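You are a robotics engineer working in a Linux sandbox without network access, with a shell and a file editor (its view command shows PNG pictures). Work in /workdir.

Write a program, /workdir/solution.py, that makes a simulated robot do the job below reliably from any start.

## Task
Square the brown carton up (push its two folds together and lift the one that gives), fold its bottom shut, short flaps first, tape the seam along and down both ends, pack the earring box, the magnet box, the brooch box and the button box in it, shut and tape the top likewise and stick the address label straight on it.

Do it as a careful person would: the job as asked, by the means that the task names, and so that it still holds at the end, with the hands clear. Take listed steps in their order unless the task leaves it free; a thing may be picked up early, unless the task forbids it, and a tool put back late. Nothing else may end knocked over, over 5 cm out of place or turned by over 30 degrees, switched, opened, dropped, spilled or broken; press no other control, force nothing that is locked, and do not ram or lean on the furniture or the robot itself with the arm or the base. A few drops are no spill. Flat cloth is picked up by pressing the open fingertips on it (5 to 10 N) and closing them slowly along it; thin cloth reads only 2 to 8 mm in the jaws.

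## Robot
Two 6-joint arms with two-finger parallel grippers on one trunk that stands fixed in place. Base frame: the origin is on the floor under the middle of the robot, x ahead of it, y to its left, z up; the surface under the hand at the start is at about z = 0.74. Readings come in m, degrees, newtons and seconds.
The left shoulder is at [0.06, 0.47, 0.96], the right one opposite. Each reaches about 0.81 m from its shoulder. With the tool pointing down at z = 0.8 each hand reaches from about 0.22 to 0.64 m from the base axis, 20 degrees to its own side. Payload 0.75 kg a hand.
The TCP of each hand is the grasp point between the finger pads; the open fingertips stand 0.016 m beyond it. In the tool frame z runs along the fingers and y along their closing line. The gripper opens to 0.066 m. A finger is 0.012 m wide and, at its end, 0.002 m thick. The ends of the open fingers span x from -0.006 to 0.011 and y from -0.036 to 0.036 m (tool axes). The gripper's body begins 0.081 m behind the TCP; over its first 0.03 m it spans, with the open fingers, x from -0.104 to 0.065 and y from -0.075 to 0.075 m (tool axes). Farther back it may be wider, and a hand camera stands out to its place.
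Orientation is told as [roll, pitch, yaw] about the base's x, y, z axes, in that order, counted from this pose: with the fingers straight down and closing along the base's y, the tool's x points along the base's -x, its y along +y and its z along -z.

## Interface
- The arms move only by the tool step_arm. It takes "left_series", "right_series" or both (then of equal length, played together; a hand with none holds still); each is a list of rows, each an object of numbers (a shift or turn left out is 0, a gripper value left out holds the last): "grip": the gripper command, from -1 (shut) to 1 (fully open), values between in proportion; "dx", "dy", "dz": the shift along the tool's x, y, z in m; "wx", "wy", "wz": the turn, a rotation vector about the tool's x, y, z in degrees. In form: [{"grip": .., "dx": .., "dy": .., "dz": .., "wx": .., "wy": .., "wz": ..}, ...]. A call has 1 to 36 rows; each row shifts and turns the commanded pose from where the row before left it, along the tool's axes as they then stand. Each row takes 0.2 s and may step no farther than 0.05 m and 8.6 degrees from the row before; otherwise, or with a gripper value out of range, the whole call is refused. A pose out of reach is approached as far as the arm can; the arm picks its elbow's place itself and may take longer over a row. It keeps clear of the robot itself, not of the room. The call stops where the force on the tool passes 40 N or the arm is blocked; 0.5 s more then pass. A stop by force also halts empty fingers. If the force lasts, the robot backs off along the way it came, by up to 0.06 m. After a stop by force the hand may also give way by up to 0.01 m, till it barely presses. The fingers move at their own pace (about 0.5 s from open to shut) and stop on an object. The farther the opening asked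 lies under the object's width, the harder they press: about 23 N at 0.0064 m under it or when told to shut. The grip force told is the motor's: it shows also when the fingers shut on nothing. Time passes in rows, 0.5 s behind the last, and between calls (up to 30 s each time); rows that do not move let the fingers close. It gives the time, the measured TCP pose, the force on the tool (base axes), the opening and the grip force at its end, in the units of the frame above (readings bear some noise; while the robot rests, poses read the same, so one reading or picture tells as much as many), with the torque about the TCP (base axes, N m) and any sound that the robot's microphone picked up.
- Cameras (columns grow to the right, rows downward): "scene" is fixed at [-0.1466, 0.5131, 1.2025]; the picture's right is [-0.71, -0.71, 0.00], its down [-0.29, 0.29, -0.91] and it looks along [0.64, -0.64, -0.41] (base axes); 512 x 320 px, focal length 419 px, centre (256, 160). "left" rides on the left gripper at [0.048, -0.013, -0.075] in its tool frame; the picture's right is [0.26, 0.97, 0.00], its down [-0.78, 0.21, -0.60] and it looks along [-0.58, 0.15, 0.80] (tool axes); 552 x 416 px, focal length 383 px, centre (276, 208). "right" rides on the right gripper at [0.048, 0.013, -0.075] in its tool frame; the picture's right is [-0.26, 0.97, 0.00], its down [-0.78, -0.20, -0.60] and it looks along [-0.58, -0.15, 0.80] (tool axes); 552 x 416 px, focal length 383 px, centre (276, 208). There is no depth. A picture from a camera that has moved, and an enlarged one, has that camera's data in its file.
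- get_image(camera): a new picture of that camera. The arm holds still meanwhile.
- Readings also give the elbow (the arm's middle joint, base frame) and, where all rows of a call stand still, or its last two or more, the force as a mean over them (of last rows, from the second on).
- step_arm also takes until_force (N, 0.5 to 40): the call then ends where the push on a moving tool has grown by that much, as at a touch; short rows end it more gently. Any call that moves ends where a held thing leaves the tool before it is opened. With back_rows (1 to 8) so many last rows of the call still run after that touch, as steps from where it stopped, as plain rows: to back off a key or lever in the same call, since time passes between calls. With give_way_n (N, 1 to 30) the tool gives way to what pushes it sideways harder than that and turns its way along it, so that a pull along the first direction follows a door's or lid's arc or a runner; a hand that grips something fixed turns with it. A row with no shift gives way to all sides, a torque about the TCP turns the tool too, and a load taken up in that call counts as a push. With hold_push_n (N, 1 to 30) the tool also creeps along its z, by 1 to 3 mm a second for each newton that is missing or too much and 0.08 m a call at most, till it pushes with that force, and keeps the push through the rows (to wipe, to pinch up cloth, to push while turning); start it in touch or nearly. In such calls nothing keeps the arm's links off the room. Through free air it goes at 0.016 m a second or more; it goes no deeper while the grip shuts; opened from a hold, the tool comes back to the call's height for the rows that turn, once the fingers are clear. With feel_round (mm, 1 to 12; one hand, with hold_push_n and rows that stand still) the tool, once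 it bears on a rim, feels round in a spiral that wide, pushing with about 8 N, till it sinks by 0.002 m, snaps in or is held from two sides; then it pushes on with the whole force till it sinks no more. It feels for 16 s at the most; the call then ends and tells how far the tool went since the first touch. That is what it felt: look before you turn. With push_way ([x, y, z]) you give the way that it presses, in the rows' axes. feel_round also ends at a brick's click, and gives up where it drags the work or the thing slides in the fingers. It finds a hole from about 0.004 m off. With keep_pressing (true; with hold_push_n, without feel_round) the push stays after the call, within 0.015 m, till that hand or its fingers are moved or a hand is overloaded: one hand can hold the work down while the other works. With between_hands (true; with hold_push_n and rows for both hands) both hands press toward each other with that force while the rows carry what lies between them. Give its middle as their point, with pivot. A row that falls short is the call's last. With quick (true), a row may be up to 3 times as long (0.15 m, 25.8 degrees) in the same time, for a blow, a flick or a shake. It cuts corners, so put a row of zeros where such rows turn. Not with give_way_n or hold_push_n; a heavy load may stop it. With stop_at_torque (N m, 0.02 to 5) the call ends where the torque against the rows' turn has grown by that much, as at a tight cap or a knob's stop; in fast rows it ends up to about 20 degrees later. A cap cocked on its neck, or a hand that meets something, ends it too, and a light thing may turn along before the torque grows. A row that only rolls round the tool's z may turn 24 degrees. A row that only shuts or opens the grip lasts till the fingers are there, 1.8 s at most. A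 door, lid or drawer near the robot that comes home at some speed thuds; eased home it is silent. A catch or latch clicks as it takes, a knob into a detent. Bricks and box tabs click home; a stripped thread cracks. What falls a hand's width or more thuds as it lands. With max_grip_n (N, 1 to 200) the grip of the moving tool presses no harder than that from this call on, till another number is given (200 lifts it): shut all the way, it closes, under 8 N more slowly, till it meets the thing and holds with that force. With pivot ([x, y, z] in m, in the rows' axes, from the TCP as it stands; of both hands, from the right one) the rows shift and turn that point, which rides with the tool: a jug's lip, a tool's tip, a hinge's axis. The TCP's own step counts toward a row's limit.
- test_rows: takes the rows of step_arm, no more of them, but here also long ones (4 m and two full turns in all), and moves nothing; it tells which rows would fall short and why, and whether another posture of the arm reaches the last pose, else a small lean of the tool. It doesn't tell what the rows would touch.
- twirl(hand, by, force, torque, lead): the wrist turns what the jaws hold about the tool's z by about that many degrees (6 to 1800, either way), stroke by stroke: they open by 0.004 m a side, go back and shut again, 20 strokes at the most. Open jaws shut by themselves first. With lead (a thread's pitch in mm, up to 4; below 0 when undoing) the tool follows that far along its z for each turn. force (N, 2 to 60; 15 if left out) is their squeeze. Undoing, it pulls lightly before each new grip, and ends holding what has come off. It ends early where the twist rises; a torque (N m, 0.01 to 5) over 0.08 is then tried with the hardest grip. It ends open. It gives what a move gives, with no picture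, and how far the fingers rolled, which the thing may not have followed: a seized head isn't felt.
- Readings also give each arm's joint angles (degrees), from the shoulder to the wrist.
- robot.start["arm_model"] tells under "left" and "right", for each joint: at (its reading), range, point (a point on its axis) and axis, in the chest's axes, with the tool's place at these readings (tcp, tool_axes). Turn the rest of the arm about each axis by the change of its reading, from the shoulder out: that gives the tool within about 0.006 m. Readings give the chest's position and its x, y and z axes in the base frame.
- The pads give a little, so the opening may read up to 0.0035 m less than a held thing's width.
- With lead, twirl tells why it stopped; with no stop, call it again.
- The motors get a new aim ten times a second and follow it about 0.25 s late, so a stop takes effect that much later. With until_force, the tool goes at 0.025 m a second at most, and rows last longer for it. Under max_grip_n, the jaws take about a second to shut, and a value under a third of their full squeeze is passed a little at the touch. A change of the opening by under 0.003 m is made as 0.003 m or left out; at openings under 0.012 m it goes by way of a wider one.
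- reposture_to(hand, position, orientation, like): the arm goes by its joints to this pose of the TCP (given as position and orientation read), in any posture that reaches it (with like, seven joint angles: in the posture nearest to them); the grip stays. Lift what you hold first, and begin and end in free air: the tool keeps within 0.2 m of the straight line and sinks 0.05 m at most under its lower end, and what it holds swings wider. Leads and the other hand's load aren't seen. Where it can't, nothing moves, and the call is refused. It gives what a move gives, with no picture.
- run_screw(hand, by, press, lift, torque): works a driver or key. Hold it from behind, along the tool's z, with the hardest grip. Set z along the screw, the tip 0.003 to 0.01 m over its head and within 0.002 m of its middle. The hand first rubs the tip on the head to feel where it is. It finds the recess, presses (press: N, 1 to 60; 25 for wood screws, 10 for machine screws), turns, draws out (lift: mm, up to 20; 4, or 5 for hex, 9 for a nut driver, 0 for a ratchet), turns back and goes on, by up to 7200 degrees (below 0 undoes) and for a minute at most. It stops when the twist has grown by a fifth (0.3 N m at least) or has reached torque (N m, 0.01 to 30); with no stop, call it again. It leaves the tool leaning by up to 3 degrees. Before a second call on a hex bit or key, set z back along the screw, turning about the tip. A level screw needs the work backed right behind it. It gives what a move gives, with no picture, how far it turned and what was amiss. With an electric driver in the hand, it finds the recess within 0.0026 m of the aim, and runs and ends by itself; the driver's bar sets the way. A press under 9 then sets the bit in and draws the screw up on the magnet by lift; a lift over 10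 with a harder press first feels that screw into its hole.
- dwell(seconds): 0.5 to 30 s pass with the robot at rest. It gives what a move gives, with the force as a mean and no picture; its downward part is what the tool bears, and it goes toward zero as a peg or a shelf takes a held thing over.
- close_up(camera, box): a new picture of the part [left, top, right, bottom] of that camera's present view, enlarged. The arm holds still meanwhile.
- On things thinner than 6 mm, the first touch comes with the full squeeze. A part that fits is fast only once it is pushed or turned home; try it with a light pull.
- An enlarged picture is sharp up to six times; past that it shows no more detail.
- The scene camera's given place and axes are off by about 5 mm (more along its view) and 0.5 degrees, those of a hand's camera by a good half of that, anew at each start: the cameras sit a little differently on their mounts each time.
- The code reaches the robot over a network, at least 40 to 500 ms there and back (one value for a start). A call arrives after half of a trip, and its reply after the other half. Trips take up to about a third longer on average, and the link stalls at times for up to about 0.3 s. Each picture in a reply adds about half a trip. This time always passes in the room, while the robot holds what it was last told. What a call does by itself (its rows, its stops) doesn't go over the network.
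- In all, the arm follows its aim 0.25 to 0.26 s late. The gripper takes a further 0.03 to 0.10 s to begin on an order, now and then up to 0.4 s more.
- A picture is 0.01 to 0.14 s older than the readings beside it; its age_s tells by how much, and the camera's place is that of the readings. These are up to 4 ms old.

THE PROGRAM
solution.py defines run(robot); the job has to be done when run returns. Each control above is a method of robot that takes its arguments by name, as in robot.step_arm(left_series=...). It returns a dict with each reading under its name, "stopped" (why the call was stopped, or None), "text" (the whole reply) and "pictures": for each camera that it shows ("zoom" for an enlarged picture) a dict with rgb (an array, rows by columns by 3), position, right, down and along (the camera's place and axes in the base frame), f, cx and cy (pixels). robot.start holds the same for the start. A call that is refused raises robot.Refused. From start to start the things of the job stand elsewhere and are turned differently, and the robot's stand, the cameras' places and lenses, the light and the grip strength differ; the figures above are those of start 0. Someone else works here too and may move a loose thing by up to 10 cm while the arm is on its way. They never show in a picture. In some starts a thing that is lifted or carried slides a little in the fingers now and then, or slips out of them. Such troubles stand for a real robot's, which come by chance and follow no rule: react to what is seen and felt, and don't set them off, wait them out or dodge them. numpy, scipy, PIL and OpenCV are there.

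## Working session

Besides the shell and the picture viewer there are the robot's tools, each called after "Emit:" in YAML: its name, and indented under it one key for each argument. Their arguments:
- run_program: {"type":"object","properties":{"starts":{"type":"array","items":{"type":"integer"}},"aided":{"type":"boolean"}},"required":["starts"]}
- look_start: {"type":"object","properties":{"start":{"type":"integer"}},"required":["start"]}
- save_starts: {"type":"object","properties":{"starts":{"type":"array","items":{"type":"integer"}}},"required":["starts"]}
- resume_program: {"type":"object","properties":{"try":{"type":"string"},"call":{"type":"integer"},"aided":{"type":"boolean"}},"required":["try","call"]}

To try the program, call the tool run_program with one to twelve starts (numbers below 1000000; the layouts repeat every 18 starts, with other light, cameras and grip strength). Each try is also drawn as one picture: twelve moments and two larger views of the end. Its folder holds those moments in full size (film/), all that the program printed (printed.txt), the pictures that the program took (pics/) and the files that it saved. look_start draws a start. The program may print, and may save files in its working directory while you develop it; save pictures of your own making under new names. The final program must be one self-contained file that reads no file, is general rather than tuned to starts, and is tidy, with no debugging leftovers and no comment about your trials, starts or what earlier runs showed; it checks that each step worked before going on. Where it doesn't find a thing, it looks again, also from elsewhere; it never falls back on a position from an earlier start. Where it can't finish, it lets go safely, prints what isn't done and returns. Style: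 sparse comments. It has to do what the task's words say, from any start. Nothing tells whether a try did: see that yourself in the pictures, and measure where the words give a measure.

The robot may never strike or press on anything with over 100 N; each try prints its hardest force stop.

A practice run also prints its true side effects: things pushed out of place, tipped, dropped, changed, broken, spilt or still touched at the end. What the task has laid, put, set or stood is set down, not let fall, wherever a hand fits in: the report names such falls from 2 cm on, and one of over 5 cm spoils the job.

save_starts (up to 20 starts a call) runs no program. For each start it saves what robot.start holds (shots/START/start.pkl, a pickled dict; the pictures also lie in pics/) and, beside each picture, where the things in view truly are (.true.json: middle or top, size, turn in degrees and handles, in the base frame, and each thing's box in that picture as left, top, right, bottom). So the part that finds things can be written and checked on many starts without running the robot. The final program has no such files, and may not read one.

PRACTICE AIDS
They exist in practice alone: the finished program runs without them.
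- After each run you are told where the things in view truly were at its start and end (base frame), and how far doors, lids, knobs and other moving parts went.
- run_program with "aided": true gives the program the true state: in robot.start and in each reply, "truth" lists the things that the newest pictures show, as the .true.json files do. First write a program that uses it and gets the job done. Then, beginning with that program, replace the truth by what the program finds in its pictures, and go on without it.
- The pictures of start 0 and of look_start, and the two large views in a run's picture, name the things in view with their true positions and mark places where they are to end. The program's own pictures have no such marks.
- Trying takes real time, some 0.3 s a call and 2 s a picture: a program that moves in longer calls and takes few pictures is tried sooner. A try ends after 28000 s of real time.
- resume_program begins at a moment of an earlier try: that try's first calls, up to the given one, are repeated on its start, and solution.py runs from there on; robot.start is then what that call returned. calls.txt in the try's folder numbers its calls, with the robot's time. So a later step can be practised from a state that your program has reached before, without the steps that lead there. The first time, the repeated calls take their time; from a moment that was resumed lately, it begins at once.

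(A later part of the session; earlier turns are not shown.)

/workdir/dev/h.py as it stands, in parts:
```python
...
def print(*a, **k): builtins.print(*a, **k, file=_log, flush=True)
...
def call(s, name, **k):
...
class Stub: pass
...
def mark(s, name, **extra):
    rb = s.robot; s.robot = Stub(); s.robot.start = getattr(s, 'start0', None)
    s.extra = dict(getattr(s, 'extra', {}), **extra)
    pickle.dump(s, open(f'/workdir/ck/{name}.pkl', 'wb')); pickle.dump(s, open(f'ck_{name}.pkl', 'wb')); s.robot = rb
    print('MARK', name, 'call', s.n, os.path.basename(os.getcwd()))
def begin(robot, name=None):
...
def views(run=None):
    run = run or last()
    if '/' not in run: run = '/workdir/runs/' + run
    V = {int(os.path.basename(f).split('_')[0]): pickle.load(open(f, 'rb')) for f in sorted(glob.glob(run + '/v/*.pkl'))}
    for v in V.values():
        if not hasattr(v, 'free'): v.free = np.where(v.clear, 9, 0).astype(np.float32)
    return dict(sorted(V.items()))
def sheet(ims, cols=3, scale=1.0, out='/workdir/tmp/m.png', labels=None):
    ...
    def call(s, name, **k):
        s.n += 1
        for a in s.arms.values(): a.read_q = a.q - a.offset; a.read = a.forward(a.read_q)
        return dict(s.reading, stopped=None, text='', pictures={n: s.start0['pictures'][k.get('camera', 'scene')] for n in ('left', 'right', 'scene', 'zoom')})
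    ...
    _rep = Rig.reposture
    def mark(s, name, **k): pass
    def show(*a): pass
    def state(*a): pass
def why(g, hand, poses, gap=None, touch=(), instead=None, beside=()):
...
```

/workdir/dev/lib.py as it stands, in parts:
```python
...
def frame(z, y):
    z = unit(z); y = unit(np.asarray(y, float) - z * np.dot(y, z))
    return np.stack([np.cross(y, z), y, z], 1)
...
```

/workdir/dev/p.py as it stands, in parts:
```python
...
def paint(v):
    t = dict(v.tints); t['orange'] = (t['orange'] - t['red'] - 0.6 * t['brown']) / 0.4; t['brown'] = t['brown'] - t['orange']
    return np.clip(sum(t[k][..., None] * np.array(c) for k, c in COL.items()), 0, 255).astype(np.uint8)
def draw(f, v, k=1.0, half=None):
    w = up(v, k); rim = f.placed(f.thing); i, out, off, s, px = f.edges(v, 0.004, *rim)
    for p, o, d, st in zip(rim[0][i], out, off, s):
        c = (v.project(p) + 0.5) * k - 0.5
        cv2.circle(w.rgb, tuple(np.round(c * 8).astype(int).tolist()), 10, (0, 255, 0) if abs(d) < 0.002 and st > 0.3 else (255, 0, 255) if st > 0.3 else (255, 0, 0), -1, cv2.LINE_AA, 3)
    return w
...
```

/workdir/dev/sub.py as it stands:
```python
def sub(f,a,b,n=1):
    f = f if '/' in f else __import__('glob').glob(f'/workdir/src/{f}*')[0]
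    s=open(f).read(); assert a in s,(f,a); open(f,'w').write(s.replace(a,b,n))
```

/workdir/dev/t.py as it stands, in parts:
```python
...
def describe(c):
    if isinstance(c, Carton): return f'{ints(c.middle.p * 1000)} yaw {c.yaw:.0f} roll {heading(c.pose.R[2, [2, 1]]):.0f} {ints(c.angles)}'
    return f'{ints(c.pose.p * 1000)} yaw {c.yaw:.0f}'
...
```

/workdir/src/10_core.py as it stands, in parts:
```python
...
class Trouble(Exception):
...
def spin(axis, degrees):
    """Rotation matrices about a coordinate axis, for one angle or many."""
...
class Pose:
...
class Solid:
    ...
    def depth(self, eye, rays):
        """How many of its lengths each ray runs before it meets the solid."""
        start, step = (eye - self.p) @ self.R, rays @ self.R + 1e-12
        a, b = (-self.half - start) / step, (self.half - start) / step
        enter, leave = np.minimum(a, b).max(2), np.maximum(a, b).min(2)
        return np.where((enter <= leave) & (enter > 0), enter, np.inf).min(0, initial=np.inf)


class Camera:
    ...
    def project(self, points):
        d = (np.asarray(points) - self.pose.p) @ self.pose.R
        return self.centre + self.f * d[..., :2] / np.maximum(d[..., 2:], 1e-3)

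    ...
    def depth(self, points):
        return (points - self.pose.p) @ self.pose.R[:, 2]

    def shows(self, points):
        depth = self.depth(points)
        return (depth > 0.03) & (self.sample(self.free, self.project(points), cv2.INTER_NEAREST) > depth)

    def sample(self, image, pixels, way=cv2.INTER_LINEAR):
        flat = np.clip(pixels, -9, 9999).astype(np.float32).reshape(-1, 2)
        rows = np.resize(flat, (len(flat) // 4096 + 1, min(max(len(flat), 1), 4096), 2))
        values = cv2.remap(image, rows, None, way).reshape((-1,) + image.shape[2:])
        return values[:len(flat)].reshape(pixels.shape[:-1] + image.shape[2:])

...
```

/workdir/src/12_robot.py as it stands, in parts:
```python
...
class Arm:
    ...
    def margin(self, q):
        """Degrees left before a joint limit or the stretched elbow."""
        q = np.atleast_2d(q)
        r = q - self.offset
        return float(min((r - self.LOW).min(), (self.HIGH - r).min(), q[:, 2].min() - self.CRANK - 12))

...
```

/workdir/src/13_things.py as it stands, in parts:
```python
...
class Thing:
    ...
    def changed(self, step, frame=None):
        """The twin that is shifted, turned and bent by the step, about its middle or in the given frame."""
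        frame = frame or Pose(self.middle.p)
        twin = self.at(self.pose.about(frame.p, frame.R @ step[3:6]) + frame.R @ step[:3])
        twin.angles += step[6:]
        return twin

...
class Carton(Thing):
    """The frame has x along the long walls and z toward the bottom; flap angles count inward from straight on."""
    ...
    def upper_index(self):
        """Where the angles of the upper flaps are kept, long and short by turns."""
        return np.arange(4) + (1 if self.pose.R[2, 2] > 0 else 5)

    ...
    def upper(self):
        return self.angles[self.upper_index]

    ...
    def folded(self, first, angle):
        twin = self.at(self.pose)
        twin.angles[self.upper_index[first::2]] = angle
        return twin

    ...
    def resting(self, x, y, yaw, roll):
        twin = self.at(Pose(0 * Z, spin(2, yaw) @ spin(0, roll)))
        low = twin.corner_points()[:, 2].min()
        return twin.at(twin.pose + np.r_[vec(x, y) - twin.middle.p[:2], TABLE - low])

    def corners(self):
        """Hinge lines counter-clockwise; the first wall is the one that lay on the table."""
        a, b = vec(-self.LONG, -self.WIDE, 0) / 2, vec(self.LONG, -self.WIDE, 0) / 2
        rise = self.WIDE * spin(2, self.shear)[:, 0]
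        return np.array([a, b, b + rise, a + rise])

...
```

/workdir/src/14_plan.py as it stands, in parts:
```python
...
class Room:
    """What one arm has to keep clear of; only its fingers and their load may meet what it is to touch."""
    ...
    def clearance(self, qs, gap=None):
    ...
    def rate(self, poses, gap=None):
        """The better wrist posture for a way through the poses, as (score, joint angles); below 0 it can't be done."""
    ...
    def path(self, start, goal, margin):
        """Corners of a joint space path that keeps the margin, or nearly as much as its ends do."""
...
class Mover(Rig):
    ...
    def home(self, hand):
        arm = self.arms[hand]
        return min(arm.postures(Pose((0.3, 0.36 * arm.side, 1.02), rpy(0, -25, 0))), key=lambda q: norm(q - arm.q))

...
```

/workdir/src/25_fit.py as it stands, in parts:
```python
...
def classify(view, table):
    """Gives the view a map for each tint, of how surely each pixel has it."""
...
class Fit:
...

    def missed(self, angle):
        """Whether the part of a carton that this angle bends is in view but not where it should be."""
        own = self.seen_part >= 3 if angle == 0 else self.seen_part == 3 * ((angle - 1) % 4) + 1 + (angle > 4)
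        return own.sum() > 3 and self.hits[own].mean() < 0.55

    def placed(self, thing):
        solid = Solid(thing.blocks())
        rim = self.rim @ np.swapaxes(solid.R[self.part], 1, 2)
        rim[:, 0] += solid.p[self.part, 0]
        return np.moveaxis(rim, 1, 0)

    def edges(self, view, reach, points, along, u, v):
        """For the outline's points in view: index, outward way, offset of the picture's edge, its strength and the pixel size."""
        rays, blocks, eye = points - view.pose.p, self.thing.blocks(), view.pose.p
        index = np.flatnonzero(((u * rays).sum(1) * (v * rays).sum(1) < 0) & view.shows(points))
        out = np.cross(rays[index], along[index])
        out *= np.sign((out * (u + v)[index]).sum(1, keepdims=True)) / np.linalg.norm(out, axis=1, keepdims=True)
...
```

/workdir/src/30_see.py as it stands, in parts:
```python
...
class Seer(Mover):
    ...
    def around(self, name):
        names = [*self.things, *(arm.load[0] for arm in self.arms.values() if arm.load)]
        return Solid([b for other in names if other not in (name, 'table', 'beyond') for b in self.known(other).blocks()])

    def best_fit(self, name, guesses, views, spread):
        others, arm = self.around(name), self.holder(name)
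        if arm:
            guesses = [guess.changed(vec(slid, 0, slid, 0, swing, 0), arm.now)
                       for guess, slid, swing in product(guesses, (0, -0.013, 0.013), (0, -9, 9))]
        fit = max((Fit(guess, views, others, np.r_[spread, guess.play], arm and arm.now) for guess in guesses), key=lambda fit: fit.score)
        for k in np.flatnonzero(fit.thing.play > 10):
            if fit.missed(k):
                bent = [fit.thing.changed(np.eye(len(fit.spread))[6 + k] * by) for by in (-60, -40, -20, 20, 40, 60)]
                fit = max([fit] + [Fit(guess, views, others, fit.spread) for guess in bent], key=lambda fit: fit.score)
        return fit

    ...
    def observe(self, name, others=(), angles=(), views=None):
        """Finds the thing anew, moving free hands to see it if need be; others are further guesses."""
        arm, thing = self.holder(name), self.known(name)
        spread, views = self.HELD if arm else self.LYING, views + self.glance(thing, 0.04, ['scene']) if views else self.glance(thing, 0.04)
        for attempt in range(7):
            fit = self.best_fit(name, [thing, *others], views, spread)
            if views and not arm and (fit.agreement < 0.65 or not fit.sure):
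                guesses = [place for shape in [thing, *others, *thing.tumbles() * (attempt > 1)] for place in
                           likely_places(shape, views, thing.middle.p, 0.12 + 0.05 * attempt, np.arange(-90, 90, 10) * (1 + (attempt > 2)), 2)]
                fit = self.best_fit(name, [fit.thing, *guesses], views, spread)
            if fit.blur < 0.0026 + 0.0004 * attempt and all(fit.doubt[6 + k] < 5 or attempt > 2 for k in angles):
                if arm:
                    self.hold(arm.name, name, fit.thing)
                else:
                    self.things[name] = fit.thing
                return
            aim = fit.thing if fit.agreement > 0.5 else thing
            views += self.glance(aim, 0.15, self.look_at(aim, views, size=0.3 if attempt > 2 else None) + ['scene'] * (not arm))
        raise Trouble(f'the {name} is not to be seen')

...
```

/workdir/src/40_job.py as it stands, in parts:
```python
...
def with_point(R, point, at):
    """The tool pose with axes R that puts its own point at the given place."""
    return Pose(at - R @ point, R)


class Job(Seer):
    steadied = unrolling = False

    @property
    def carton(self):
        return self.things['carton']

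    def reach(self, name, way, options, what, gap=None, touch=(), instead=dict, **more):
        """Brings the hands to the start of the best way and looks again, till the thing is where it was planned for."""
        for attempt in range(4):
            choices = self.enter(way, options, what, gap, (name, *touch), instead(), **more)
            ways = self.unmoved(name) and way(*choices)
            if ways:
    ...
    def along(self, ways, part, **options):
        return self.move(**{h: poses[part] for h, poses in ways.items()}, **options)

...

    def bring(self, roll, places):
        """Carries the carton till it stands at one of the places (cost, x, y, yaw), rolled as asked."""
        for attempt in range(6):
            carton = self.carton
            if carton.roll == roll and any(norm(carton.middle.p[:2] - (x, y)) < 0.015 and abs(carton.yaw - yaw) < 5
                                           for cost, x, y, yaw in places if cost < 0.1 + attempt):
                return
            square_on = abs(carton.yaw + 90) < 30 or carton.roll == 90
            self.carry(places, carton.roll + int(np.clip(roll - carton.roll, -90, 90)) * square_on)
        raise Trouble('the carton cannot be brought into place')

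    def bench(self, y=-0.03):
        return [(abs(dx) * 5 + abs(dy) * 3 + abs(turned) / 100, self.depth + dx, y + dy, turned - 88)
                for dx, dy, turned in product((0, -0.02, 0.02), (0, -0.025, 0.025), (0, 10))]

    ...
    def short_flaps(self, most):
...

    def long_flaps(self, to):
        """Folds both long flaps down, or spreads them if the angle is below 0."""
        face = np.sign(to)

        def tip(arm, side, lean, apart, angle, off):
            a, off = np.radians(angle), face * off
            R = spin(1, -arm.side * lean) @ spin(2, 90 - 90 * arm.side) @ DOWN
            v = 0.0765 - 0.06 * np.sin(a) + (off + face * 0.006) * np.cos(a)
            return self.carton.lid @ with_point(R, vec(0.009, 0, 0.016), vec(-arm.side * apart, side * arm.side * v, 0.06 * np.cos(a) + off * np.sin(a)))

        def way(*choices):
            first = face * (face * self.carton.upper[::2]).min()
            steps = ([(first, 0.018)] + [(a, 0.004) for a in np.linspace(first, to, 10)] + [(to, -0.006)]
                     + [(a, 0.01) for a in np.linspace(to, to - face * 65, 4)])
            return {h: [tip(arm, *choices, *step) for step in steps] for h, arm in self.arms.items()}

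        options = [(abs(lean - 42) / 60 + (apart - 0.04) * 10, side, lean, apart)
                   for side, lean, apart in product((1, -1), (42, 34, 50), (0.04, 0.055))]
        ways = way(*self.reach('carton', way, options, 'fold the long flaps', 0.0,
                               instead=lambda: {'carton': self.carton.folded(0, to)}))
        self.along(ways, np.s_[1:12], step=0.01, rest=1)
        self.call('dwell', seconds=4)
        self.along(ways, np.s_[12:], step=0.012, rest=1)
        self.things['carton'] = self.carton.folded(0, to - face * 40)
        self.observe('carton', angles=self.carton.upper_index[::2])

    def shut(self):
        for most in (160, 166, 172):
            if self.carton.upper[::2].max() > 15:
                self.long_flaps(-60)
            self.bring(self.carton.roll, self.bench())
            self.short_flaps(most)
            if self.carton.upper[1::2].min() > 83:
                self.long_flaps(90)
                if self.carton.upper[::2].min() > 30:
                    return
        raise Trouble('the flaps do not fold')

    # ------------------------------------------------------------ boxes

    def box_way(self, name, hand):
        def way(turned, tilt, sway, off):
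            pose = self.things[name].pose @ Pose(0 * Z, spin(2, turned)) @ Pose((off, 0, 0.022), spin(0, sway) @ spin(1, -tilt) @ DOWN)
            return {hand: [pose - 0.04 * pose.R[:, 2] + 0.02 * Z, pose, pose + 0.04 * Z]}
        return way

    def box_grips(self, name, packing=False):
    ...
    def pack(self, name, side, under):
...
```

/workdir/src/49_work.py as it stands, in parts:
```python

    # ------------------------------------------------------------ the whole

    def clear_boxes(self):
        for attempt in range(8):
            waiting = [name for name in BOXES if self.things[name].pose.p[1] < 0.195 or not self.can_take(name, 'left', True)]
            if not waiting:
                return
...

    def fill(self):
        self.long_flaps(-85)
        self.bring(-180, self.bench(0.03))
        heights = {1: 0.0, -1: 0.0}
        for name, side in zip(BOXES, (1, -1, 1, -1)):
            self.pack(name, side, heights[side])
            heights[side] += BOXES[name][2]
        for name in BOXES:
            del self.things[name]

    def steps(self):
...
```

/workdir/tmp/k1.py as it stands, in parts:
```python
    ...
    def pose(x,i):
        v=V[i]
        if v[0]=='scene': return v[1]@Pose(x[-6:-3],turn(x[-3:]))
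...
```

View /workdir/tmp/m.png

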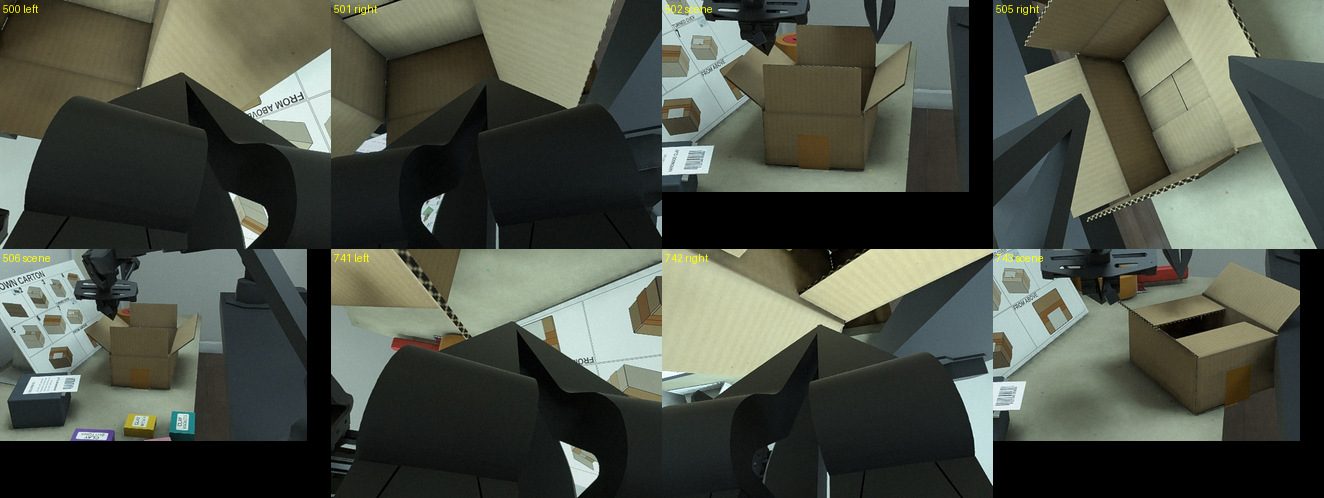

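```bash
cd /workdir; cat > tmp/f1.py <<'E'
import sys; sys.path.insert(0,'/workdir/dev')
from p import *
g=begin(None,'turn_1'); V=views('073_start1')
vs=[classify(V[k], g.tables[V[k].name]) for k in (500,501,502,505,506)]
c=g.carton.folded(0,-45); others=g.around('carton')
for n in (3,5):
    f=Fit(c,vs[:n],others,np.r_[g.LYING,c.play]); print(describe(f.thing), round(f.score,1), f.agreement, [f.missed(k) for k in range(5,9)], f.doubt[11:])
    for a in (-70,-50,-30,-10,10,30):
        c2=c.at(c.pose); c2.angles[5]=a
        f2=Fit(c2,vs[:n],others,np.r_[g.LYING,c.play]); own=f2.seen_part==2
        print('   ',a,describe(f2.thing), round(f2.score,1), own.sum(), f2.hits[own].sum().round(1))
sheet([draw(f,v) for v in vs[:4]]+[paint(v) for v in vs[:4]],4,0.7)
E
python3 tmp/f1.py
```

```text
[391,-30,794] yaw -92 roll -180 [87,90,90,90,90,-50,4,-49,-1] 78.4 0.7939237925440917 [np.True_, np.False_, np.False_, np.False_] [2.4621 2.9712 0.7135 2.3582]
    -70 [391,-30,794] yaw -92 roll -179 [87,90,90,90,90,-51,4,-49,-2] 73.9 28 14.0
    -50 [391,-30,794] yaw -92 roll -180 [87,90,90,90,90,-50,4,-49,-2] 76.6 28 14.0
    -30 [391,-31,794] yaw -92 roll -179 [87,90,90,90,90,-50,4,-49,-1] 88.3 30 14.0
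    -10 [391,-31,794] yaw -92 roll -179 [87,90,90,90,90,-50,4,-49,-1] 93.3 31 15.0
    10 [391,-32,793] yaw -92 roll -180 [87,90,90,90,90,7,4,-49,-1] 83.7 19 4.0
    30 [390,-31,793] yaw -92 roll -180 [87,90,90,90,90,23,4,-49,-1] 89.6 34 11.9
[392,-33,793] yaw -92 roll -179 [87,90,90,90,90,-50,2,-48,0] 167.2 0.7755904500808776 [np.True_, np.False_, np.False_, np.False_] [1.292  0.7737 0.6001 1.369 ]
    -70 [392,-33,793] yaw -92 roll -179 [87,90,90,90,90,-49,2,-48,0] 159.2 62 29.2
    -50 [392,-33,793] yaw -92 roll -179 [87,90,90,90,90,-50,2,-48,0] 166.3 66 30.3
    -30 [392,-32,793] yaw -92 roll -179 [87,90,90,90,90,-50,2,-48,0] 183.2 70 31.6
    -10 [392,-33,792] yaw -92 roll -179 [87,90,90,90,90,-45,2,-49,0] 185.7 71 28.6
    10 [390,-33,793] yaw -92 roll -179 [87,90,90,90,90,14,2,-48,1] 176.1 67 21.1
    30 [390,-33,793] yaw -92 roll -179 [87,90,90,90,90,14,2,-48,1] 174.8 67 20.8
```

View /workdir/tmp/m.png

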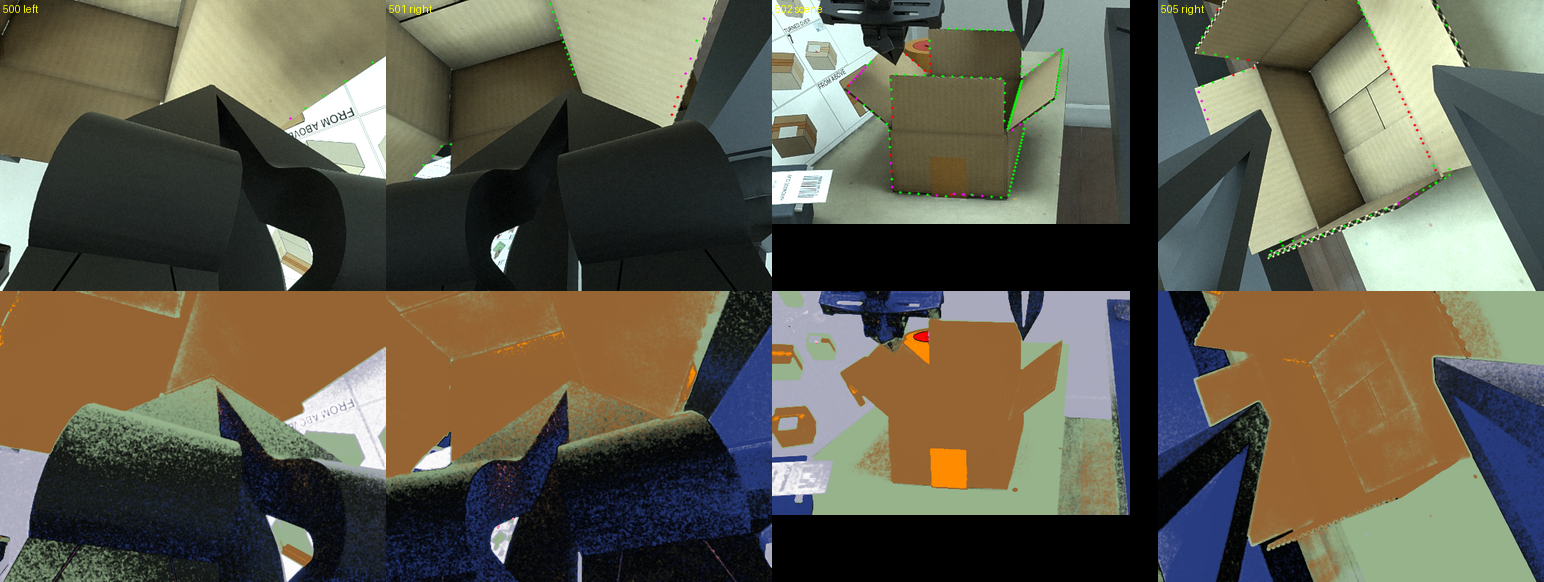

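```bash
cd /workdir; PYTHONPATH=dev python3 - <<'E'
from sub import sub
sub('25', '''    def missed(self, angle):
        """Whether the part of a carton that this angle bends is in view but not where it should be."""
        own = self.seen_part >= 3 if angle == 0 else self.seen_part == 3 * ((angle - 1) % 4) + 1 + (angle > 4)
        return own.sum() > 3 and self.hits[own].mean() < 0.55
''', '''    def missed(self, angle):
        """Whether the parts of a carton that this angle bends are in view but not where they should be."""
        hits = self.hits[np.isin(self.seen_part, Carton.bent_by(angle))]
        return len(hits) > 3 and hits.mean() < 0.55

    def evidence(self, angle):
        """Counts for these parts their edges, and their colour where they stand out from the rest."""
        own, blocks = Carton.bent_by(angle), self.thing.blocks()
        points = np.vstack([blocks[k].pose.p + 0.85 * (blocks[k].points(0.02) - blocks[k].pose.p) for k in own])
        rest, total = Solid([b for k, b in enumerate(blocks) if k not in own]), (self.hits[np.isin(self.seen_part, own)] - 0.4).sum()
        for view in self.views:
            eye = view.pose.p
            alone = points[view.shows(points) & np.isinf(rest.depth(eye, points - eye)) & (self.others.depth(eye, points - eye) > 1)]
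            total += 20 * (view.sample(view.tints['brown'], view.project(alone)) - 0.7).sum() / len(points)
        return total
''')
sub('13', '''    @property
    def shear(self):''', '''    @staticmethod
    def bent_by(angle):
        """Which blocks move with the angle of that index."""
        return [3 * ((angle - 1) % 4) + 1 + (angle > 4)] if angle else list(range(3, 12))

    @property
    def shear(self):''')
sub('30', '''    def best_fit(self, name, guesses, views, spread):''', '''    def best_fit(self, name, guesses, views, spread, angles=()):''')
sub('30', '''            if fit.missed(k):
                bent = [fit.thing.changed(np.eye(len(fit.spread))[6 + k] * by) for by in (-60, -40, -20, 20, 40, 60)]
                fit = max([fit] + [Fit(guess, views, others, fit.spread) for guess in bent], key=lambda fit: fit.score)
''', '''            if fit.missed(k) or k in angles:
                trials = range(-45, 56, 25) if k % 2 else range(-5, 96, 25) if k else range(3, 104, 20)
                bent = [fit.thing.changed(np.eye(len(fit.spread))[6 + k] * (to - fit.thing.angles[k])) for to in trials]
                fits = [fit] + [Fit(guess, views, others, fit.spread) for guess in bent]
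                fit = max(fits, key=lambda f: f.evidence(k) + 2 * (f is fits[0]) - 9 * (k % 2 and f.thing.angles[k] > 70))
''')
sub('30', '''            fit = self.best_fit(name, [thing, *others], views, spread)
''', '''            fit = self.best_fit(name, [thing, *others], views, spread, angles)
''')
sub('30', '''                fit = self.best_fit(name, [fit.thing, *guesses], views, spread)
''', '''                fit = self.best_fit(name, [fit.thing, *guesses], views, spread, angles)
''')
E
cat > tmp/f1.py <<'E'
import sys; sys.path.insert(0,'/workdir/dev')
from p import *
g=begin(None,'fill_1'); V=views('073_start1')
def test(ks, x,y,yaw, ang, idx):
    vs=[classify(V[k], g.tables[V[k].name]) for k in ks if k in V]
    c=g.carton.resting(x,y,yaw,-180); c.angles[5:]=ang
    t0=time.time(); f=g.best_fit('carton',[c],vs,g.LYING,idx); T={}
    for v in vs: T.update(v.truth)
    print(ks[0],describe(f.thing), f.doubt[11:].round(1), [round(T[s+' top flap']['now']) if s+' top flap' in T else None for s in SIDES], f'{time.time()-t0:.1f}s')
test(range(500,503),.392,-.031,-90,(-45,0,-45,0),(5,7))
test(range(500,507),.392,-.031,-90,(-45,0,-45,0),(5,7))
test(range(500,507),.392,-.031,-90,(10,0,10,0),(5,7))
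test(range(668,671),.385,-.033,-88,(-40,90,-43,90),(6,8))
test(range(668,671),.385,-.033,-88,(-40,40,-43,40),(6,8))
test(range(683,686),.354,-.028,-80,(50,90,50,90),(5,7))
test(range(741,744),.297,-.04,-54,(50,90,50,90),(5,7))
test(range(756,759),.297,-.04,-54,(-20,90,-20,90),(5,7))
for n in (1,2,5):
    g=begin(None,f'shut_{n}'); V=views(f'065_start{n}'); ks=[k for k in V if g.n-3<k<=g.n]
    vs=[classify(V[k], g.tables[V[k].name]) for k in ks]
    for a in (50,0):
        f=g.best_fit('carton',[g.carton.folded(0,a)],vs,g.LYING,(1,3)); print(n,describe(g.carton),describe(f.thing), f.doubt[7:11].round(1))
E
python3 tmp/f1.py
```

```text
500 [391,-30,794] yaw -92 roll -180 [87,90,90,90,90,-50,4,-49,-2] [2.5 3.  0.7 2.3] [-49, 1, -49, 1] 0.8s
500 [392,-33,793] yaw -92 roll -179 [87,90,90,90,90,-50,2,-48,0] [1.3 0.7 0.6 1.4] [-49, 1, -49, 1] 1.4s
500 [392,-32,793] yaw -92 roll -179 [87,90,90,90,90,-49,2,-48,0] [1.4 0.8 0.6 1.4] [-49, 1, -49, 1] 1.4s
668 [387,-33,792] yaw -87 roll -180 [88,90,90,90,90,-40,90,-43,93] [1.9 0.9 1.  0.7] [-39, 91, -44, 91] 0.7s
668 [387,-33,792] yaw -87 roll -180 [87,90,90,90,90,-41,89,-43,93] [1.9 0.8 1.  0.7] [-39, 91, -44, 91] 0.7s
683 [354,-28,794] yaw -80 roll 180 [88,90,90,90,90,-43,84,-48,89] [1.3 0.5 1.5 0.6] [-43, 86, -49, 88] 0.8s
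741 [296,-36,792] yaw -53 roll -179 [87,90,90,90,90,-49,89,-42,93] [1.1 0.8 2.4 0.8] [-49, 92, -49, 93] 0.7s
756 [296,-36,792] yaw -52 roll -179 [88,90,90,90,90,-49,89,-42,93] [1.2 0.7 2.3 0.6] [-49, 92, -49, 93] 0.7s
1 [391,-27,865] yaw -83 roll 0 [90,48,85,48,90,2,-1,0,0] [391,-28,865] yaw -83 roll 0 [90,48,85,48,90,2,-1,0,0] [0.7 1.  0.7 0.9]
1 [391,-27,865] yaw -83 roll 0 [90,48,85,48,90,2,-1,0,0] [391,-28,865] yaw -83 roll 0 [90,48,85,48,90,2,-1,0,-1] [0.7 1.  0.7 0.9]
2 [420,-26,865] yaw -75 roll 0 [86,50,90,50,86,2,-1,0,1] [420,-26,864] yaw -75 roll 0 [86,50,90,50,93,2,-1,0,1] [0.7 1.1 0.7 2. ]
2 [420,-26,865] yaw -75 roll 0 [86,50,90,50,86,2,-1,0,1] [420,-26,865] yaw -76 roll 0 [86,50,90,51,94,2,-1,0,1] [0.7 1.1 0.7 2.1]
5 [446,-32,865] yaw -97 roll 0 [90,51,91,49,85,1,-1,-1,0] [446,-32,865] yaw -97 roll 0 [91,51,91,49,85,1,-2,-1,0] [0.6 0.8 0.6 1.1]
5 [446,-32,865] yaw -97 roll 0 [90,51,91,49,85,1,-1,-1,0] [447,-32,865] yaw -97 roll 0 [91,51,91,48,85,1,-2,-1,0] [0.6 0.8 0.6 1.1]
```

```bash
cd /workdir; PYTHONPATH=dev python3 - <<'E'
from sub import sub
import re
s=open('src/40_job.py').read()
a=s.index('    def long_flaps(self, to):'); b=s.index('    def shut(self):')
s=s[:a]+'''    def long_flaps(self, to):
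        """Folds both long flaps to that angle, below 0 outward; spread ones are raised by their edges, between open jaws."""
        face, gap = np.sign(to), 0.04 * (0 < to < 90)

        def tips(arm, side, lean, apart):
            first, R = self.carton.long_flap(side * arm.side), spin(1, -arm.side * lean) @ spin(2, 90 - 90 * arm.side) @ DOWN
            steps = [(first, 0.018)] + [(a, 0.004) for a in np.linspace(first, to, 10)] + [(to, -0.006)]
            for angle, off in steps + [(a, 0.01) for a in np.linspace(to, to - face * 50, 4)]:
                sin, cos, off = np.sin(np.radians(angle)), np.cos(np.radians(angle)), face * off
                if gap:
                    v, z = 0.0785 - gap / 2 - sin * (0.076 if sin < 0 else 0.058) + off, 0.056 * cos
                else:
                    v, z = 0.0765 - 0.06 * sin + (off + face * 0.006) * cos, 0.06 * cos + off * sin
                yield self.carton.lid @ with_point(R, vec(0.009, 0, 0.016), vec(-arm.side * apart, side * arm.side * v, z))

        def way(*choices):
            ways = {hand: list(tips(arm, *choices)) for hand, arm in self.arms.items()}
            return {hand: [poses[0] + 0.03 * Z] + poses + [poses[-1] + 0.03 * Z] for hand, poses in ways.items()}

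        options = [(abs(lean - 42) / 60 + (apart - 0.04) * 10, side, lean, apart)
                   for side, lean, apart in product((1, -1), (42, 34, 50), (0.04, 0.055))]
        ways = way(*self.reach('carton', way, options, 'fold the long flaps', gap,
                               instead=lambda: {'carton': self.carton.folded(0, to)}))
        self.along(ways, np.s_[1:13], step=0.01, rest=1)
        self.call('dwell', seconds=4)
        self.along(ways, np.s_[13:], step=0.012, rest=1)
        self.things['carton'] = self.carton.folded(0, to - face * 40)
        self.observe('carton', angles=self.carton.upper_index[::2])

'''+s[b:]
open('src/40_job.py','w').write(s)
sub('13','''    @property
    def middle(self):
        return Pose(self.pose @ self.corners()''','''    def long_flap(self, side):
        """The angle of the upper long flap on that side of the lid's frame."""
        return self.upper[1 + side * int(np.sign(self.pose.R[2, 2]))]

    @property
    def middle(self):
        return Pose(self.pose @ self.corners()''')
E
cat > tmp/k1.py <<'E'
import os,sys; os.environ['DRY']='1'; sys.path.insert(0,'/workdir/dev')
from t import *
g=begin(None,'fill_1'); L=g.left
g.right.q=g.home('right')
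for x in (0.385,0.44):
  for y,yaw in ((0.03,-88),(0.03,-100),(0.03,-76),(0.0,-88),(0.0,-100),(0.0,-76),(0.05,-88)):
    out=[]
    for ang in (-15,-25,-35):
        g.things['carton']=g.carton.resting(x,y,yaw,-180).folded(0,ang).folded(1,0)
        for side in (1,-1):
            best=None
            for tilt in (18,22,27,31):
                floor=g.carton.lid-Z*(2*Carton.LID-Carton.BOARD)
                place=floor@Pose(Y*side*0.034,spin(2,side*90)); grip=Pose((0,0,0.024),spin(1,-tilt)@DOWN); inward=floor.R[:,1]*-side
                poses=[place@grip+inward*a+Z*up for a,up in ((0.012,0.15),(0.012,0.1),(0.006,0.07),(0,0.03),(0,-0.002))]
                R=Room(g,'left',['carton','table']); sc,qs=R.rate(poses,0.058)
                if qs is not None and (best is None or sc>best[0]): best=(sc,tilt,L.margin(qs),R.clearance(qs,0.058).min()*1000)
            out.append(f'{best[1]}:{best[2]:.0f}/{best[3]:.0f}' if best else '-')
        out.append('|')
    print(x,y,yaw,' '.join(out))
E
python3 tmp/k1.py
```

```text
0.385 0.03 -88 27:18/4 22:7/-7 | 27:18/4 22:7/3 | 22:17/10 22:7/10 |
0.385 0.03 -100 27:19/4 18:8/-17 | 27:19/4 18:8/-7 | 22:18/10 18:8/3 |
0.385 0.03 -76 27:16/4 27:6/4 | 27:16/4 27:6/4 | 22:15/10 22:9/10 |
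0.385 0.0 -88 27:13/4 - | 27:13/4 - | 22:12/10 - |
0.385 0.0 -100 27:15/4 - | 27:15/4 - | 22:13/10 - |
0.385 0.0 -76 27:10/4 - | 27:10/4 - | 22:10/10 - |
0.385 0.05 -88 27:20/4 27:7/4 | 27:20/4 27:7/4 | 22:20/10 22:11/10 |
0.44 0.03 -88 27:12/4 - | 27:12/4 - | 22:10/10 - |
0.44 0.03 -100 27:14/4 - | 27:14/4 - | 22:12/10 - |
0.44 0.03 -76 27:9/4 - | 27:9/4 - | 22:9/10 - |
0.44 0.0 -88 27:6/4 - | 27:6/4 - | 22:4/10 - |
0.44 0.0 -100 27:8/4 - | 27:8/4 - | 22:6/10 - |
0.44 0.0 -76 27:2/4 - | 27:2/4 - | 27:2/4 - |
0.44 0.05 -88 27:15/4 - | 27:15/4 - | 22:14/10 - |
```

```bash
cd /workdir; python3 - <<'E'
import sys; sys.path.insert(0,'dev')
from sub import sub
s=open('src/40_job.py').read()
a=s.index('    def shut(self):'); b=s.index('    # ------------------------------------------------------------ boxes')
s=s[:a]+'''    def shut(self, places):
        for most in (160, 166, 172):
            if self.carton.upper[1::2].min() < 82:
                if self.carton.upper[::2].max() > 15:
                    self.long_flaps(-60)
                self.bring(self.carton.roll, places, near=0.03)
                self.short_flaps(most)
            if self.carton.upper[1::2].min() > 82:
                if self.carton.upper[::2].min() < -12:
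                    self.long_flaps(35)
                self.long_flaps(90)
                if self.carton.upper[::2].min() > 30:
                    return
        raise Trouble('the flaps do not fold')

'''+s[b:]
open('src/40_job.py','w').write(s)
sub('40','''    def bring(self, roll, places):''','''    def bring(self, roll, places, near=0.015):''')
sub('40','''< 0.015 and abs(carton.yaw - yaw) < 5''','''< near and abs(carton.yaw - yaw) < 350 * near''')
s=open('src/49_work.py').read()
a=s.index('    def fill(self):')
s=s[:a]+'''    PACKING = [(abs(y - 0.04) * 4 + (0.385 - x) * 4 + abs(yaw + 84) / 150, x, y, yaw)
               for x, y, yaw in product((0.385, 0.37), (0.04, 0.03), (-84, -77))]

    def fill(self):
        self.bring(-180, self.PACKING, near=0.01)
        self.long_flaps(-75)
        heights = {1: 0.0, -1: 0.0}
        for name, side in zip(BOXES, (1, -1, 1, -1)):
            self.pack(name, side, heights[side])
            heights[side] += BOXES[name][2]
        for name in BOXES:
            del self.things[name]

    def steps(self):
        return [('clear', self.clear_boxes), ('square', self.square), ('stand', lambda: self.bring(0, self.bench())),
                ('shut', lambda: self.shut(self.bench())), ('seal', self.seal), ('turn', lambda: self.bring(-180, self.bench())),
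                ('fill', self.fill), ('shut2', lambda: self.shut(self.PACKING)), ('seal2', self.seal), ('label', self.take_label)]
'''
open('src/49_work.py','w').write(s)
s=open('dev/h.py').read()
s=s.replace("""    def mark(s, name, **k): pass
""","""    def mark(s, name, **k):
        if 'LAYOUT' in os.environ: pickle.dump(s, open(f"/workdir/ck/dry_{name.rsplit('_', 1)[0]}_{os.environ['LAYOUT']}.pkl", 'wb'))
""")
open('dev/h.py','w').write(s)
s=open('dev/all').read()
s=s.replace("""if a and a[0].isalpha() or a and a[0][0].isalpha(): last_=a.pop(0)
""","""first_='clear'
if a and a[0][0].isalpha(): last_=a.pop(0)
if a and a[0][0].isalpha(): first_,last_=last_,a.pop(0)
""").replace("""        g=begin(None,f'see_{n}')
        try: steps(g,'clear',last_); end='ok'""","""        os.environ['LAYOUT']=str(n); g=begin(None,f'see_{n}'); names=[k for k,_ in g.steps()]
        if first_!='clear':
            ck=f'dry_{names[names.index(first_)-1]}_{n}'
            if not os.path.exists(f'/workdir/ck/{ck}.pkl'): return f'{n}: no checkpoint'
            g=begin(None,ck)
        try: steps(g,first_,last_); end='ok'""")
open('dev/all','w').write(s)
E
time W=3 dev/all shut2
```

```text
0: == shut2 275 ok (130s)
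1: == fill 253 no way to pick the brooch box up (32s)
       WHY pick the brooch box up (0.0, 0, 22, 0, 0) left m 27 [-24  40  91 -30  47  97] q5 47 (-17, 'feeder', 30, '3/6') | m 20 [-22  33  91 153 -54 -85] q5 47 (-17, 'feeder', 30, '3/6')
       WHY pick the brooch box up (0.0, 180, 22, 0, 0) left m 18 [ -41   49   74   21   70 -128] q5 70 (-21, 'carton', 11, '1/6') | m 6 [ -42   45   70 -161  -78   53] q5 70 (-21, 'carton', 11, '1/6')
       WHY pick the brooch box up (0.025, 0, 27, 0, 0) left m 26 [-22  41  92 -37  48 105] q5 48 (-15, 'feeder', 30, '3/6') | m 26 [-22  41  92 143 -48 -75] q5 48 (-15, 'feeder', 30, '3/6')
2: == shut2 271 ok (123s)
3: == stand 80 no way to move the carton (69s)
       WHY move the carton (0.075, (0.44, -0.055, -88), (clasp, 0, 10, 0)) right m -88 [ 14  43 100  89  82 263] q5 73 (26, 'table', 24, '0/23') | m 18 [  9  45 100 -94 -84  80] q5 73 (26, 'table', 24, '0/23')
       WHY move the carton (0.075, (0.44, -0.004, -88), (clasp, 0, 10, 0)) left m -8 [-33  75  42  85 -64 -18] q5 64 (-9, 'feeder', 10, '0/23') | m -8 [-33  75  42 -95  64 162] q5 64 (-9, 'feeder', 10, '0/23')
       WHY move the carton (0.075, (0.44, -0.004, -88), (clasp, 0, 10, 0)) right m -91 [ 20  44  96  94  78 265] q5 71 (26, 'table', 24, '0/23') | m 20 [ 20  47  95 -86 -78  83] q5 71 (26, 'table', 24, '0/23')
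4: == shut2 291 ok (131s)
5: == shut2 259 ok (135s)
6: == shut2 292 ok (185s)
7: == seal 109 no way to move the carton (60s)
8: == shut2 259 ok (120s)
Still running in the background as job /tmp/bash_jobs.1000/95050633d998 (pid 11503).
```

```bash
cd /workdir; tail -n +14 /tmp/bash_jobs.1000/95050633d998/stdout | cut -c1-200; cat src/10_core.py | sed -n 1,140p; grep -v "^   " tmp/dry_6.txt | cut -c1-150
```

```text
7: == seal 109 no way to move the carton (60s)
8: == shut2 259 ok (120s)
9: == shut2 313 ok (121s)
10: == clear 36 no way to pick the brooch box up (26s)
       WHY pick the brooch box up (0.0, 0, 22, 0, 0) left m -13 [-40  79  12 -12 108 148] q5 108 (22, 'robot', 0, '5/6') | m -13 [ -40   79   12  168 -108  -32] q5 108 (22, 'robot', 0, '5/6')
       WHY pick the brooch box up (0.0, 180, 22, 0, 0) left m -13 [-47  80  12  14  72 -39] q5 72 (19, 'robot', 0, '0/6') | m -13 [ -47   80   12 -166  -72  141] q5 72 (19, 'robot', 0, '0/6')
       WHY pick the brooch box up (0.06, 0, 10, 0, 0) left m -12 [-42  79  12  -5  99 148] q5 99 (21, 'robot', 0, '0/6') | m -12 [-42  79  12 175 -99 -32] q5 99 (21, 'robot', 0, '0/6')
11: == shut2 275 ok (93s)
12: == shut2 285 ok (139s)
13: == shut2 258 ok (84s)
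14: == shut2 282 ok (145s)
15: == shut2 256 ok (129s)
16: == shut2 262 ok (72s)
17: == stand 163 no way to move the carton (58s)
"""Erects a flat carton, tapes its bottom, packs four boxes, tapes its top and labels it."""
import copy
from itertools import product

import cv2
import numpy as np
from scipy import ndimage, sparse
from scipy.optimize import least_squares
from scipy.sparse.linalg import spsolve
from scipy.spatial.transform import Rotation

X, Y, Z = np.eye(3)
TABLE = 0.74
HANDS = ('left', 'right')
DOWN = np.diag([-1.0, 1.0, -1.0])
CUBE = np.array(list(product((-1, 1), repeat=3)))


class Trouble(Exception):
    pass


def vec(*v):
    return np.array(v, float)


def unit(v):
    return np.asarray(v, float) / np.linalg.norm(v)


def norm(v):
    return float(np.linalg.norm(v))


def wrap(deg, period=360.0):
    return (deg + period / 2) % period - period / 2


def turn(rv):
    """Rotation matrix of a rotation vector in degrees."""
    return cv2.Rodrigues(np.radians(np.asarray(rv, float)))[0]


def spin(axis, degrees):
    """Rotation matrices about a coordinate axis, for one angle or many."""
    a, i, j = np.radians(degrees), (axis + 1) % 3, (axis + 2) % 3
    R = np.zeros(np.shape(a) + (3, 3))
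    R[..., axis, axis] = 1
    R[..., i, i] = R[..., j, j] = np.cos(a)
    R[..., j, i] = np.sin(a)
    R[..., i, j] = -R[..., j, i]
    return R


def rotvec(R):
    return Rotation.from_matrix(R).as_rotvec(degrees=True)


def rpy(roll, pitch, yaw):
    return turn(Z * yaw) @ turn(Y * pitch) @ turn(X * roll) @ DOWN


def heading(v):
    return float(np.degrees(np.arctan2(v[1], v[0])))


def axes(z, y):
    """Tool axes with the fingers along z, closing along y."""
    z = unit(z)
    y = unit(np.asarray(y, float) - z * np.dot(y, z))
    return np.stack([np.cross(y, z), y, z], 1)


class Pose:
    def __init__(self, p, R=None):
        self.p = np.array(p, float)
        self.R = np.eye(3) if R is None else np.array(R, float)

    def __matmul__(self, other):
        if isinstance(other, Pose):
            return Pose(self.p + self.R @ other.p, self.R @ other.R)
        return np.asarray(other) @ self.R.T + self.p

    def __add__(self, shift):
        return Pose(self.p + shift, self.R)

    def __sub__(self, shift):
        return Pose(self.p - shift, self.R)

    @property
    def inv(self):
        return Pose(-self.R.T @ self.p, self.R.T)

    def about(self, point, rv):
        R = turn(rv)
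        return Pose(point + R @ (self.p - point), R @ self.R)

    def toward(self, other, share):
        return Pose(self.p + (other.p - self.p) * share, self.R @ turn(rotvec(self.R.T @ other.R) * share))

    def apart(self, other):
        return norm(other.p - self.p), norm(rotvec(self.R.T @ other.R))


class Block:
    """A cuboid between two corners of a frame: obstacle, occluder and part of a model."""

    def __init__(self, frame, low, high, tint=None, yaw=0):
        low, high = np.minimum(low, high), np.maximum(low, high)
        self.pose, self.half, self.tint = frame @ Pose((low + high) / 2, spin(2, yaw) if yaw else None), (high - low) / 2, tint

    def points(self, spacing):
        ticks = [np.linspace(-h, h, int(2 * h / spacing) + 2) if 2 * h > spacing / 3 else [0.0] for h in self.half]
        return self.pose @ np.stack(np.meshgrid(*ticks), -1).reshape(-1, 3)

    def spheres(self):
        """Rows of centre and radius that roughly fill the block."""
        radius = max(self.half.min(), 0.012)
        ticks = [np.linspace(radius - h, h - radius, int(h / radius) + 1) if h > radius else [0.0] for h in self.half]
        centres = self.pose @ np.stack(np.meshgrid(*ticks), -1).reshape(-1, 3)
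        return np.c_[centres, np.full(len(centres), radius * 1.15)]


class Solid:
    def __init__(self, blocks):
        self.p = np.array([b.pose.p for b in blocks]).reshape(-1, 1, 3)
        self.R = np.array([b.pose.R for b in blocks]).reshape(-1, 3, 3)
        self.half = np.array([b.half for b in blocks]).reshape(-1, 1, 3)

    def distance(self, points):
        d = np.abs((points - self.p) @ self.R) - self.half
        return (np.linalg.norm(np.maximum(d, 0), axis=2) + np.minimum(d.max(2), 0)).min(0, initial=9.0)

    def depth(self, eye, rays):
        """How many of its lengths each ray runs before it meets the solid."""
        start, step = (eye - self.p) @ self.R, rays @ self.R + 1e-12
        a, b = (-self.half - start) / step, (self.half - start) / step
        enter, leave = np.minimum(a, b).max(2), np.maximum(a, b).min(2)
        return np.where((enter <= leave) & (enter > 0), enter, np.inf).min(0, initial=np.inf)

== clear 36
#36 pick the magnet box up: [0, 22, 0, 0] {l: (13, 18)} 0s
#41 put the magnet box aside: [0.406, 0.312, 90] {l: (29, 13)} 0s
#46 pick the earring box up: [270, 22, 0, 0] {l: (30, 26)} 0s
#51 put the earring box aside: [0.286, 0.328, 90] {l: (11, 6)} 0s
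#52 l n=36 end [ -44   14  129 -161  -55   32] margin 11 at [ -44   14  129 -161  -55   32] jump 5 q5min 1 <<<
== square 56
#56 slide the flat carton: [] {r: (31, 36), l: (14, 13)} 0s
#59 l n=21 end [-57  49  67 -24  41  48] margin 11 at [ -44   14  129 -161  -55   32] jump 7 q5min 2 <<<
#65 slide the flat carton: [] {r: (44, 46), l: (14, 13)} 0s
#72 slide the flat carton: [] {r: (42, 50), l: (14, 13)} 0s
#79 slide the flat carton: [] {r: (41, 52), l: (14, 13)} 0s
#86 slide the flat carton: [] {r: (40, 43)} 0s
#91 lift a fold: [-0.04, 20] {l: (13, 13), r: (39, 16)} 0s
#103 push the folds together: [0, 46] {l: (11, 12), r: (44, 45)} 0s
== stand 114
#114 move the carton: [(0.425, -0.03, -88), (clasp, 0, 10, 0)] {l: (8, 15), r: (18, 22)} 1s
#115 l n=24 end [-35  57  83  65 -62   9] margin 10 at [-35  57  83  65 -62   9] jump 7 q5min 2 <<<
#117 r n=28 end [ -4  44 123 -83 -81 -33] margin 18 at [ -4  44 123 -83 -81 -33] jump 6 q5min 1 <<<
== shut 122
#122 fold the short flaps: [1, 0.025] {l: (28, 4), r: (37, 4)} 0s
#124 l n=22 end [-39  16  94 -18  40 -34] margin 24 at [-22  43 105  79 -75 -77] jump 7 q5min 0 <<<
#126 r n=28 end [ 30  12 100  27  43  17] margin 18 at [ 13  43 104 -90 -82  79] jump 6 q5min 3 <<<
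#130 fold the long flaps: [-1, 42, 0.04] {l: (39, 36), r: (21, 28)} 0s
== seal 136
#136 move the carton: [(0.4, -0.135, -42), (cage, 1, 32, 30, 0)] {l: (15, 25), r: (26, 45)} 0s
#145 pick the tape gun up: [6, 42] {r: (27, 23)} 0s
#151 hold the gun up: [0.13, 0.09, 80] {r: (36, 39)} 0s
#153 tape the seam: [] {r: (33, 23)} 0s
#156 hold the carton: [-0.07, 42] {l: (33, 22)} 0s
#176 hold the carton: [-0.02, -65, 72, -1] {l: (11, 13)} 1s
#202 hold the gun up: [0.13, 0.09, 80] {r: (36, 62)} 0s
#203 put the tape gun back: [0, 0, 0] {r: (19, 15)} 0s
== turn 208
#208 move the carton: [(0.425, -0.03, -88), (cage, 1, 32, 30, 0)] {l: (15, 25), r: (26, 45)} 0s
#216 move the carton: [(0.405, -0.055, -88), (clasp, -90, 10, 0)] {l: (16, 20), r: (16, 20)} 0s
#217 l n=28 end [-25  38 116  61 -69  23] margin 23 at [-30  44  60 -33  70 -67] jump 7 q5min 2 <<<
#219 r n=29 end [ 15  38 116 -75 -75 -20] margin 24 at [ 15  38 116 -75 -75 -20] jump 7 q5min 0 <<<
#224 move the carton: [(0.425, -0.03, -78), (clasp, -180, 10, 0)] {l: (19, 15), r: (9, 15)} 0s
== fill 230
#230 move the carton: [(0.385, 0.04, -84), (cage, 1, 44, 30, 180)] {l: (26, 27), r: (41, 40)} 0s
#236 fold the long flaps: [1, 34, 0.04] {l: (20, 11), r: (20, 11)} 0s
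#244 pick the earring box up: [270, 22, 0, 0] {l: (15, 22)} 0s
#245 l n=27 end [ -46   15  126   18   57 -148] margin 19 at [ -46   15  126   18   57 -148] jump 7 q5min 2 <<<
#251 pack the earring box: [] {l: (17, 1)} 0s
#252 r n=20 end [ 35 -32 130 -16  61  41] margin 20 at [  54   18   93 -149  -46  121] jump 7 q5min 1 <<<
#257 pick the magnet box up: [0, 22, 0, 0] {l: (29, 18)} 0s
#263 pack the magnet box: [] {l: (9, 10)} 0s
#269 pick the brooch box up: [0, 22, 0, 0] {l: (32, 17)} 0s
#275 pack the brooch box: [] {l: (20, 15)} 0s
#280 pick the button box up: [180, 22, 0, 0] {l: (7, 23)} 0s
#287 pack the button box: [] {l: (12, 10)} 0s
== shut2 292
#292 fold the short flaps: [1, 0.025] {l: (37, 32), r: (25, 18)} 0s
#300 fold the long flaps: [1, 42, 0.04] {l: (34, 31), r: (38, 29)} 0s
#308 fold the long flaps: [1, 42, 0.04] {l: (37, 36), r: (33, 27)} 0s
```

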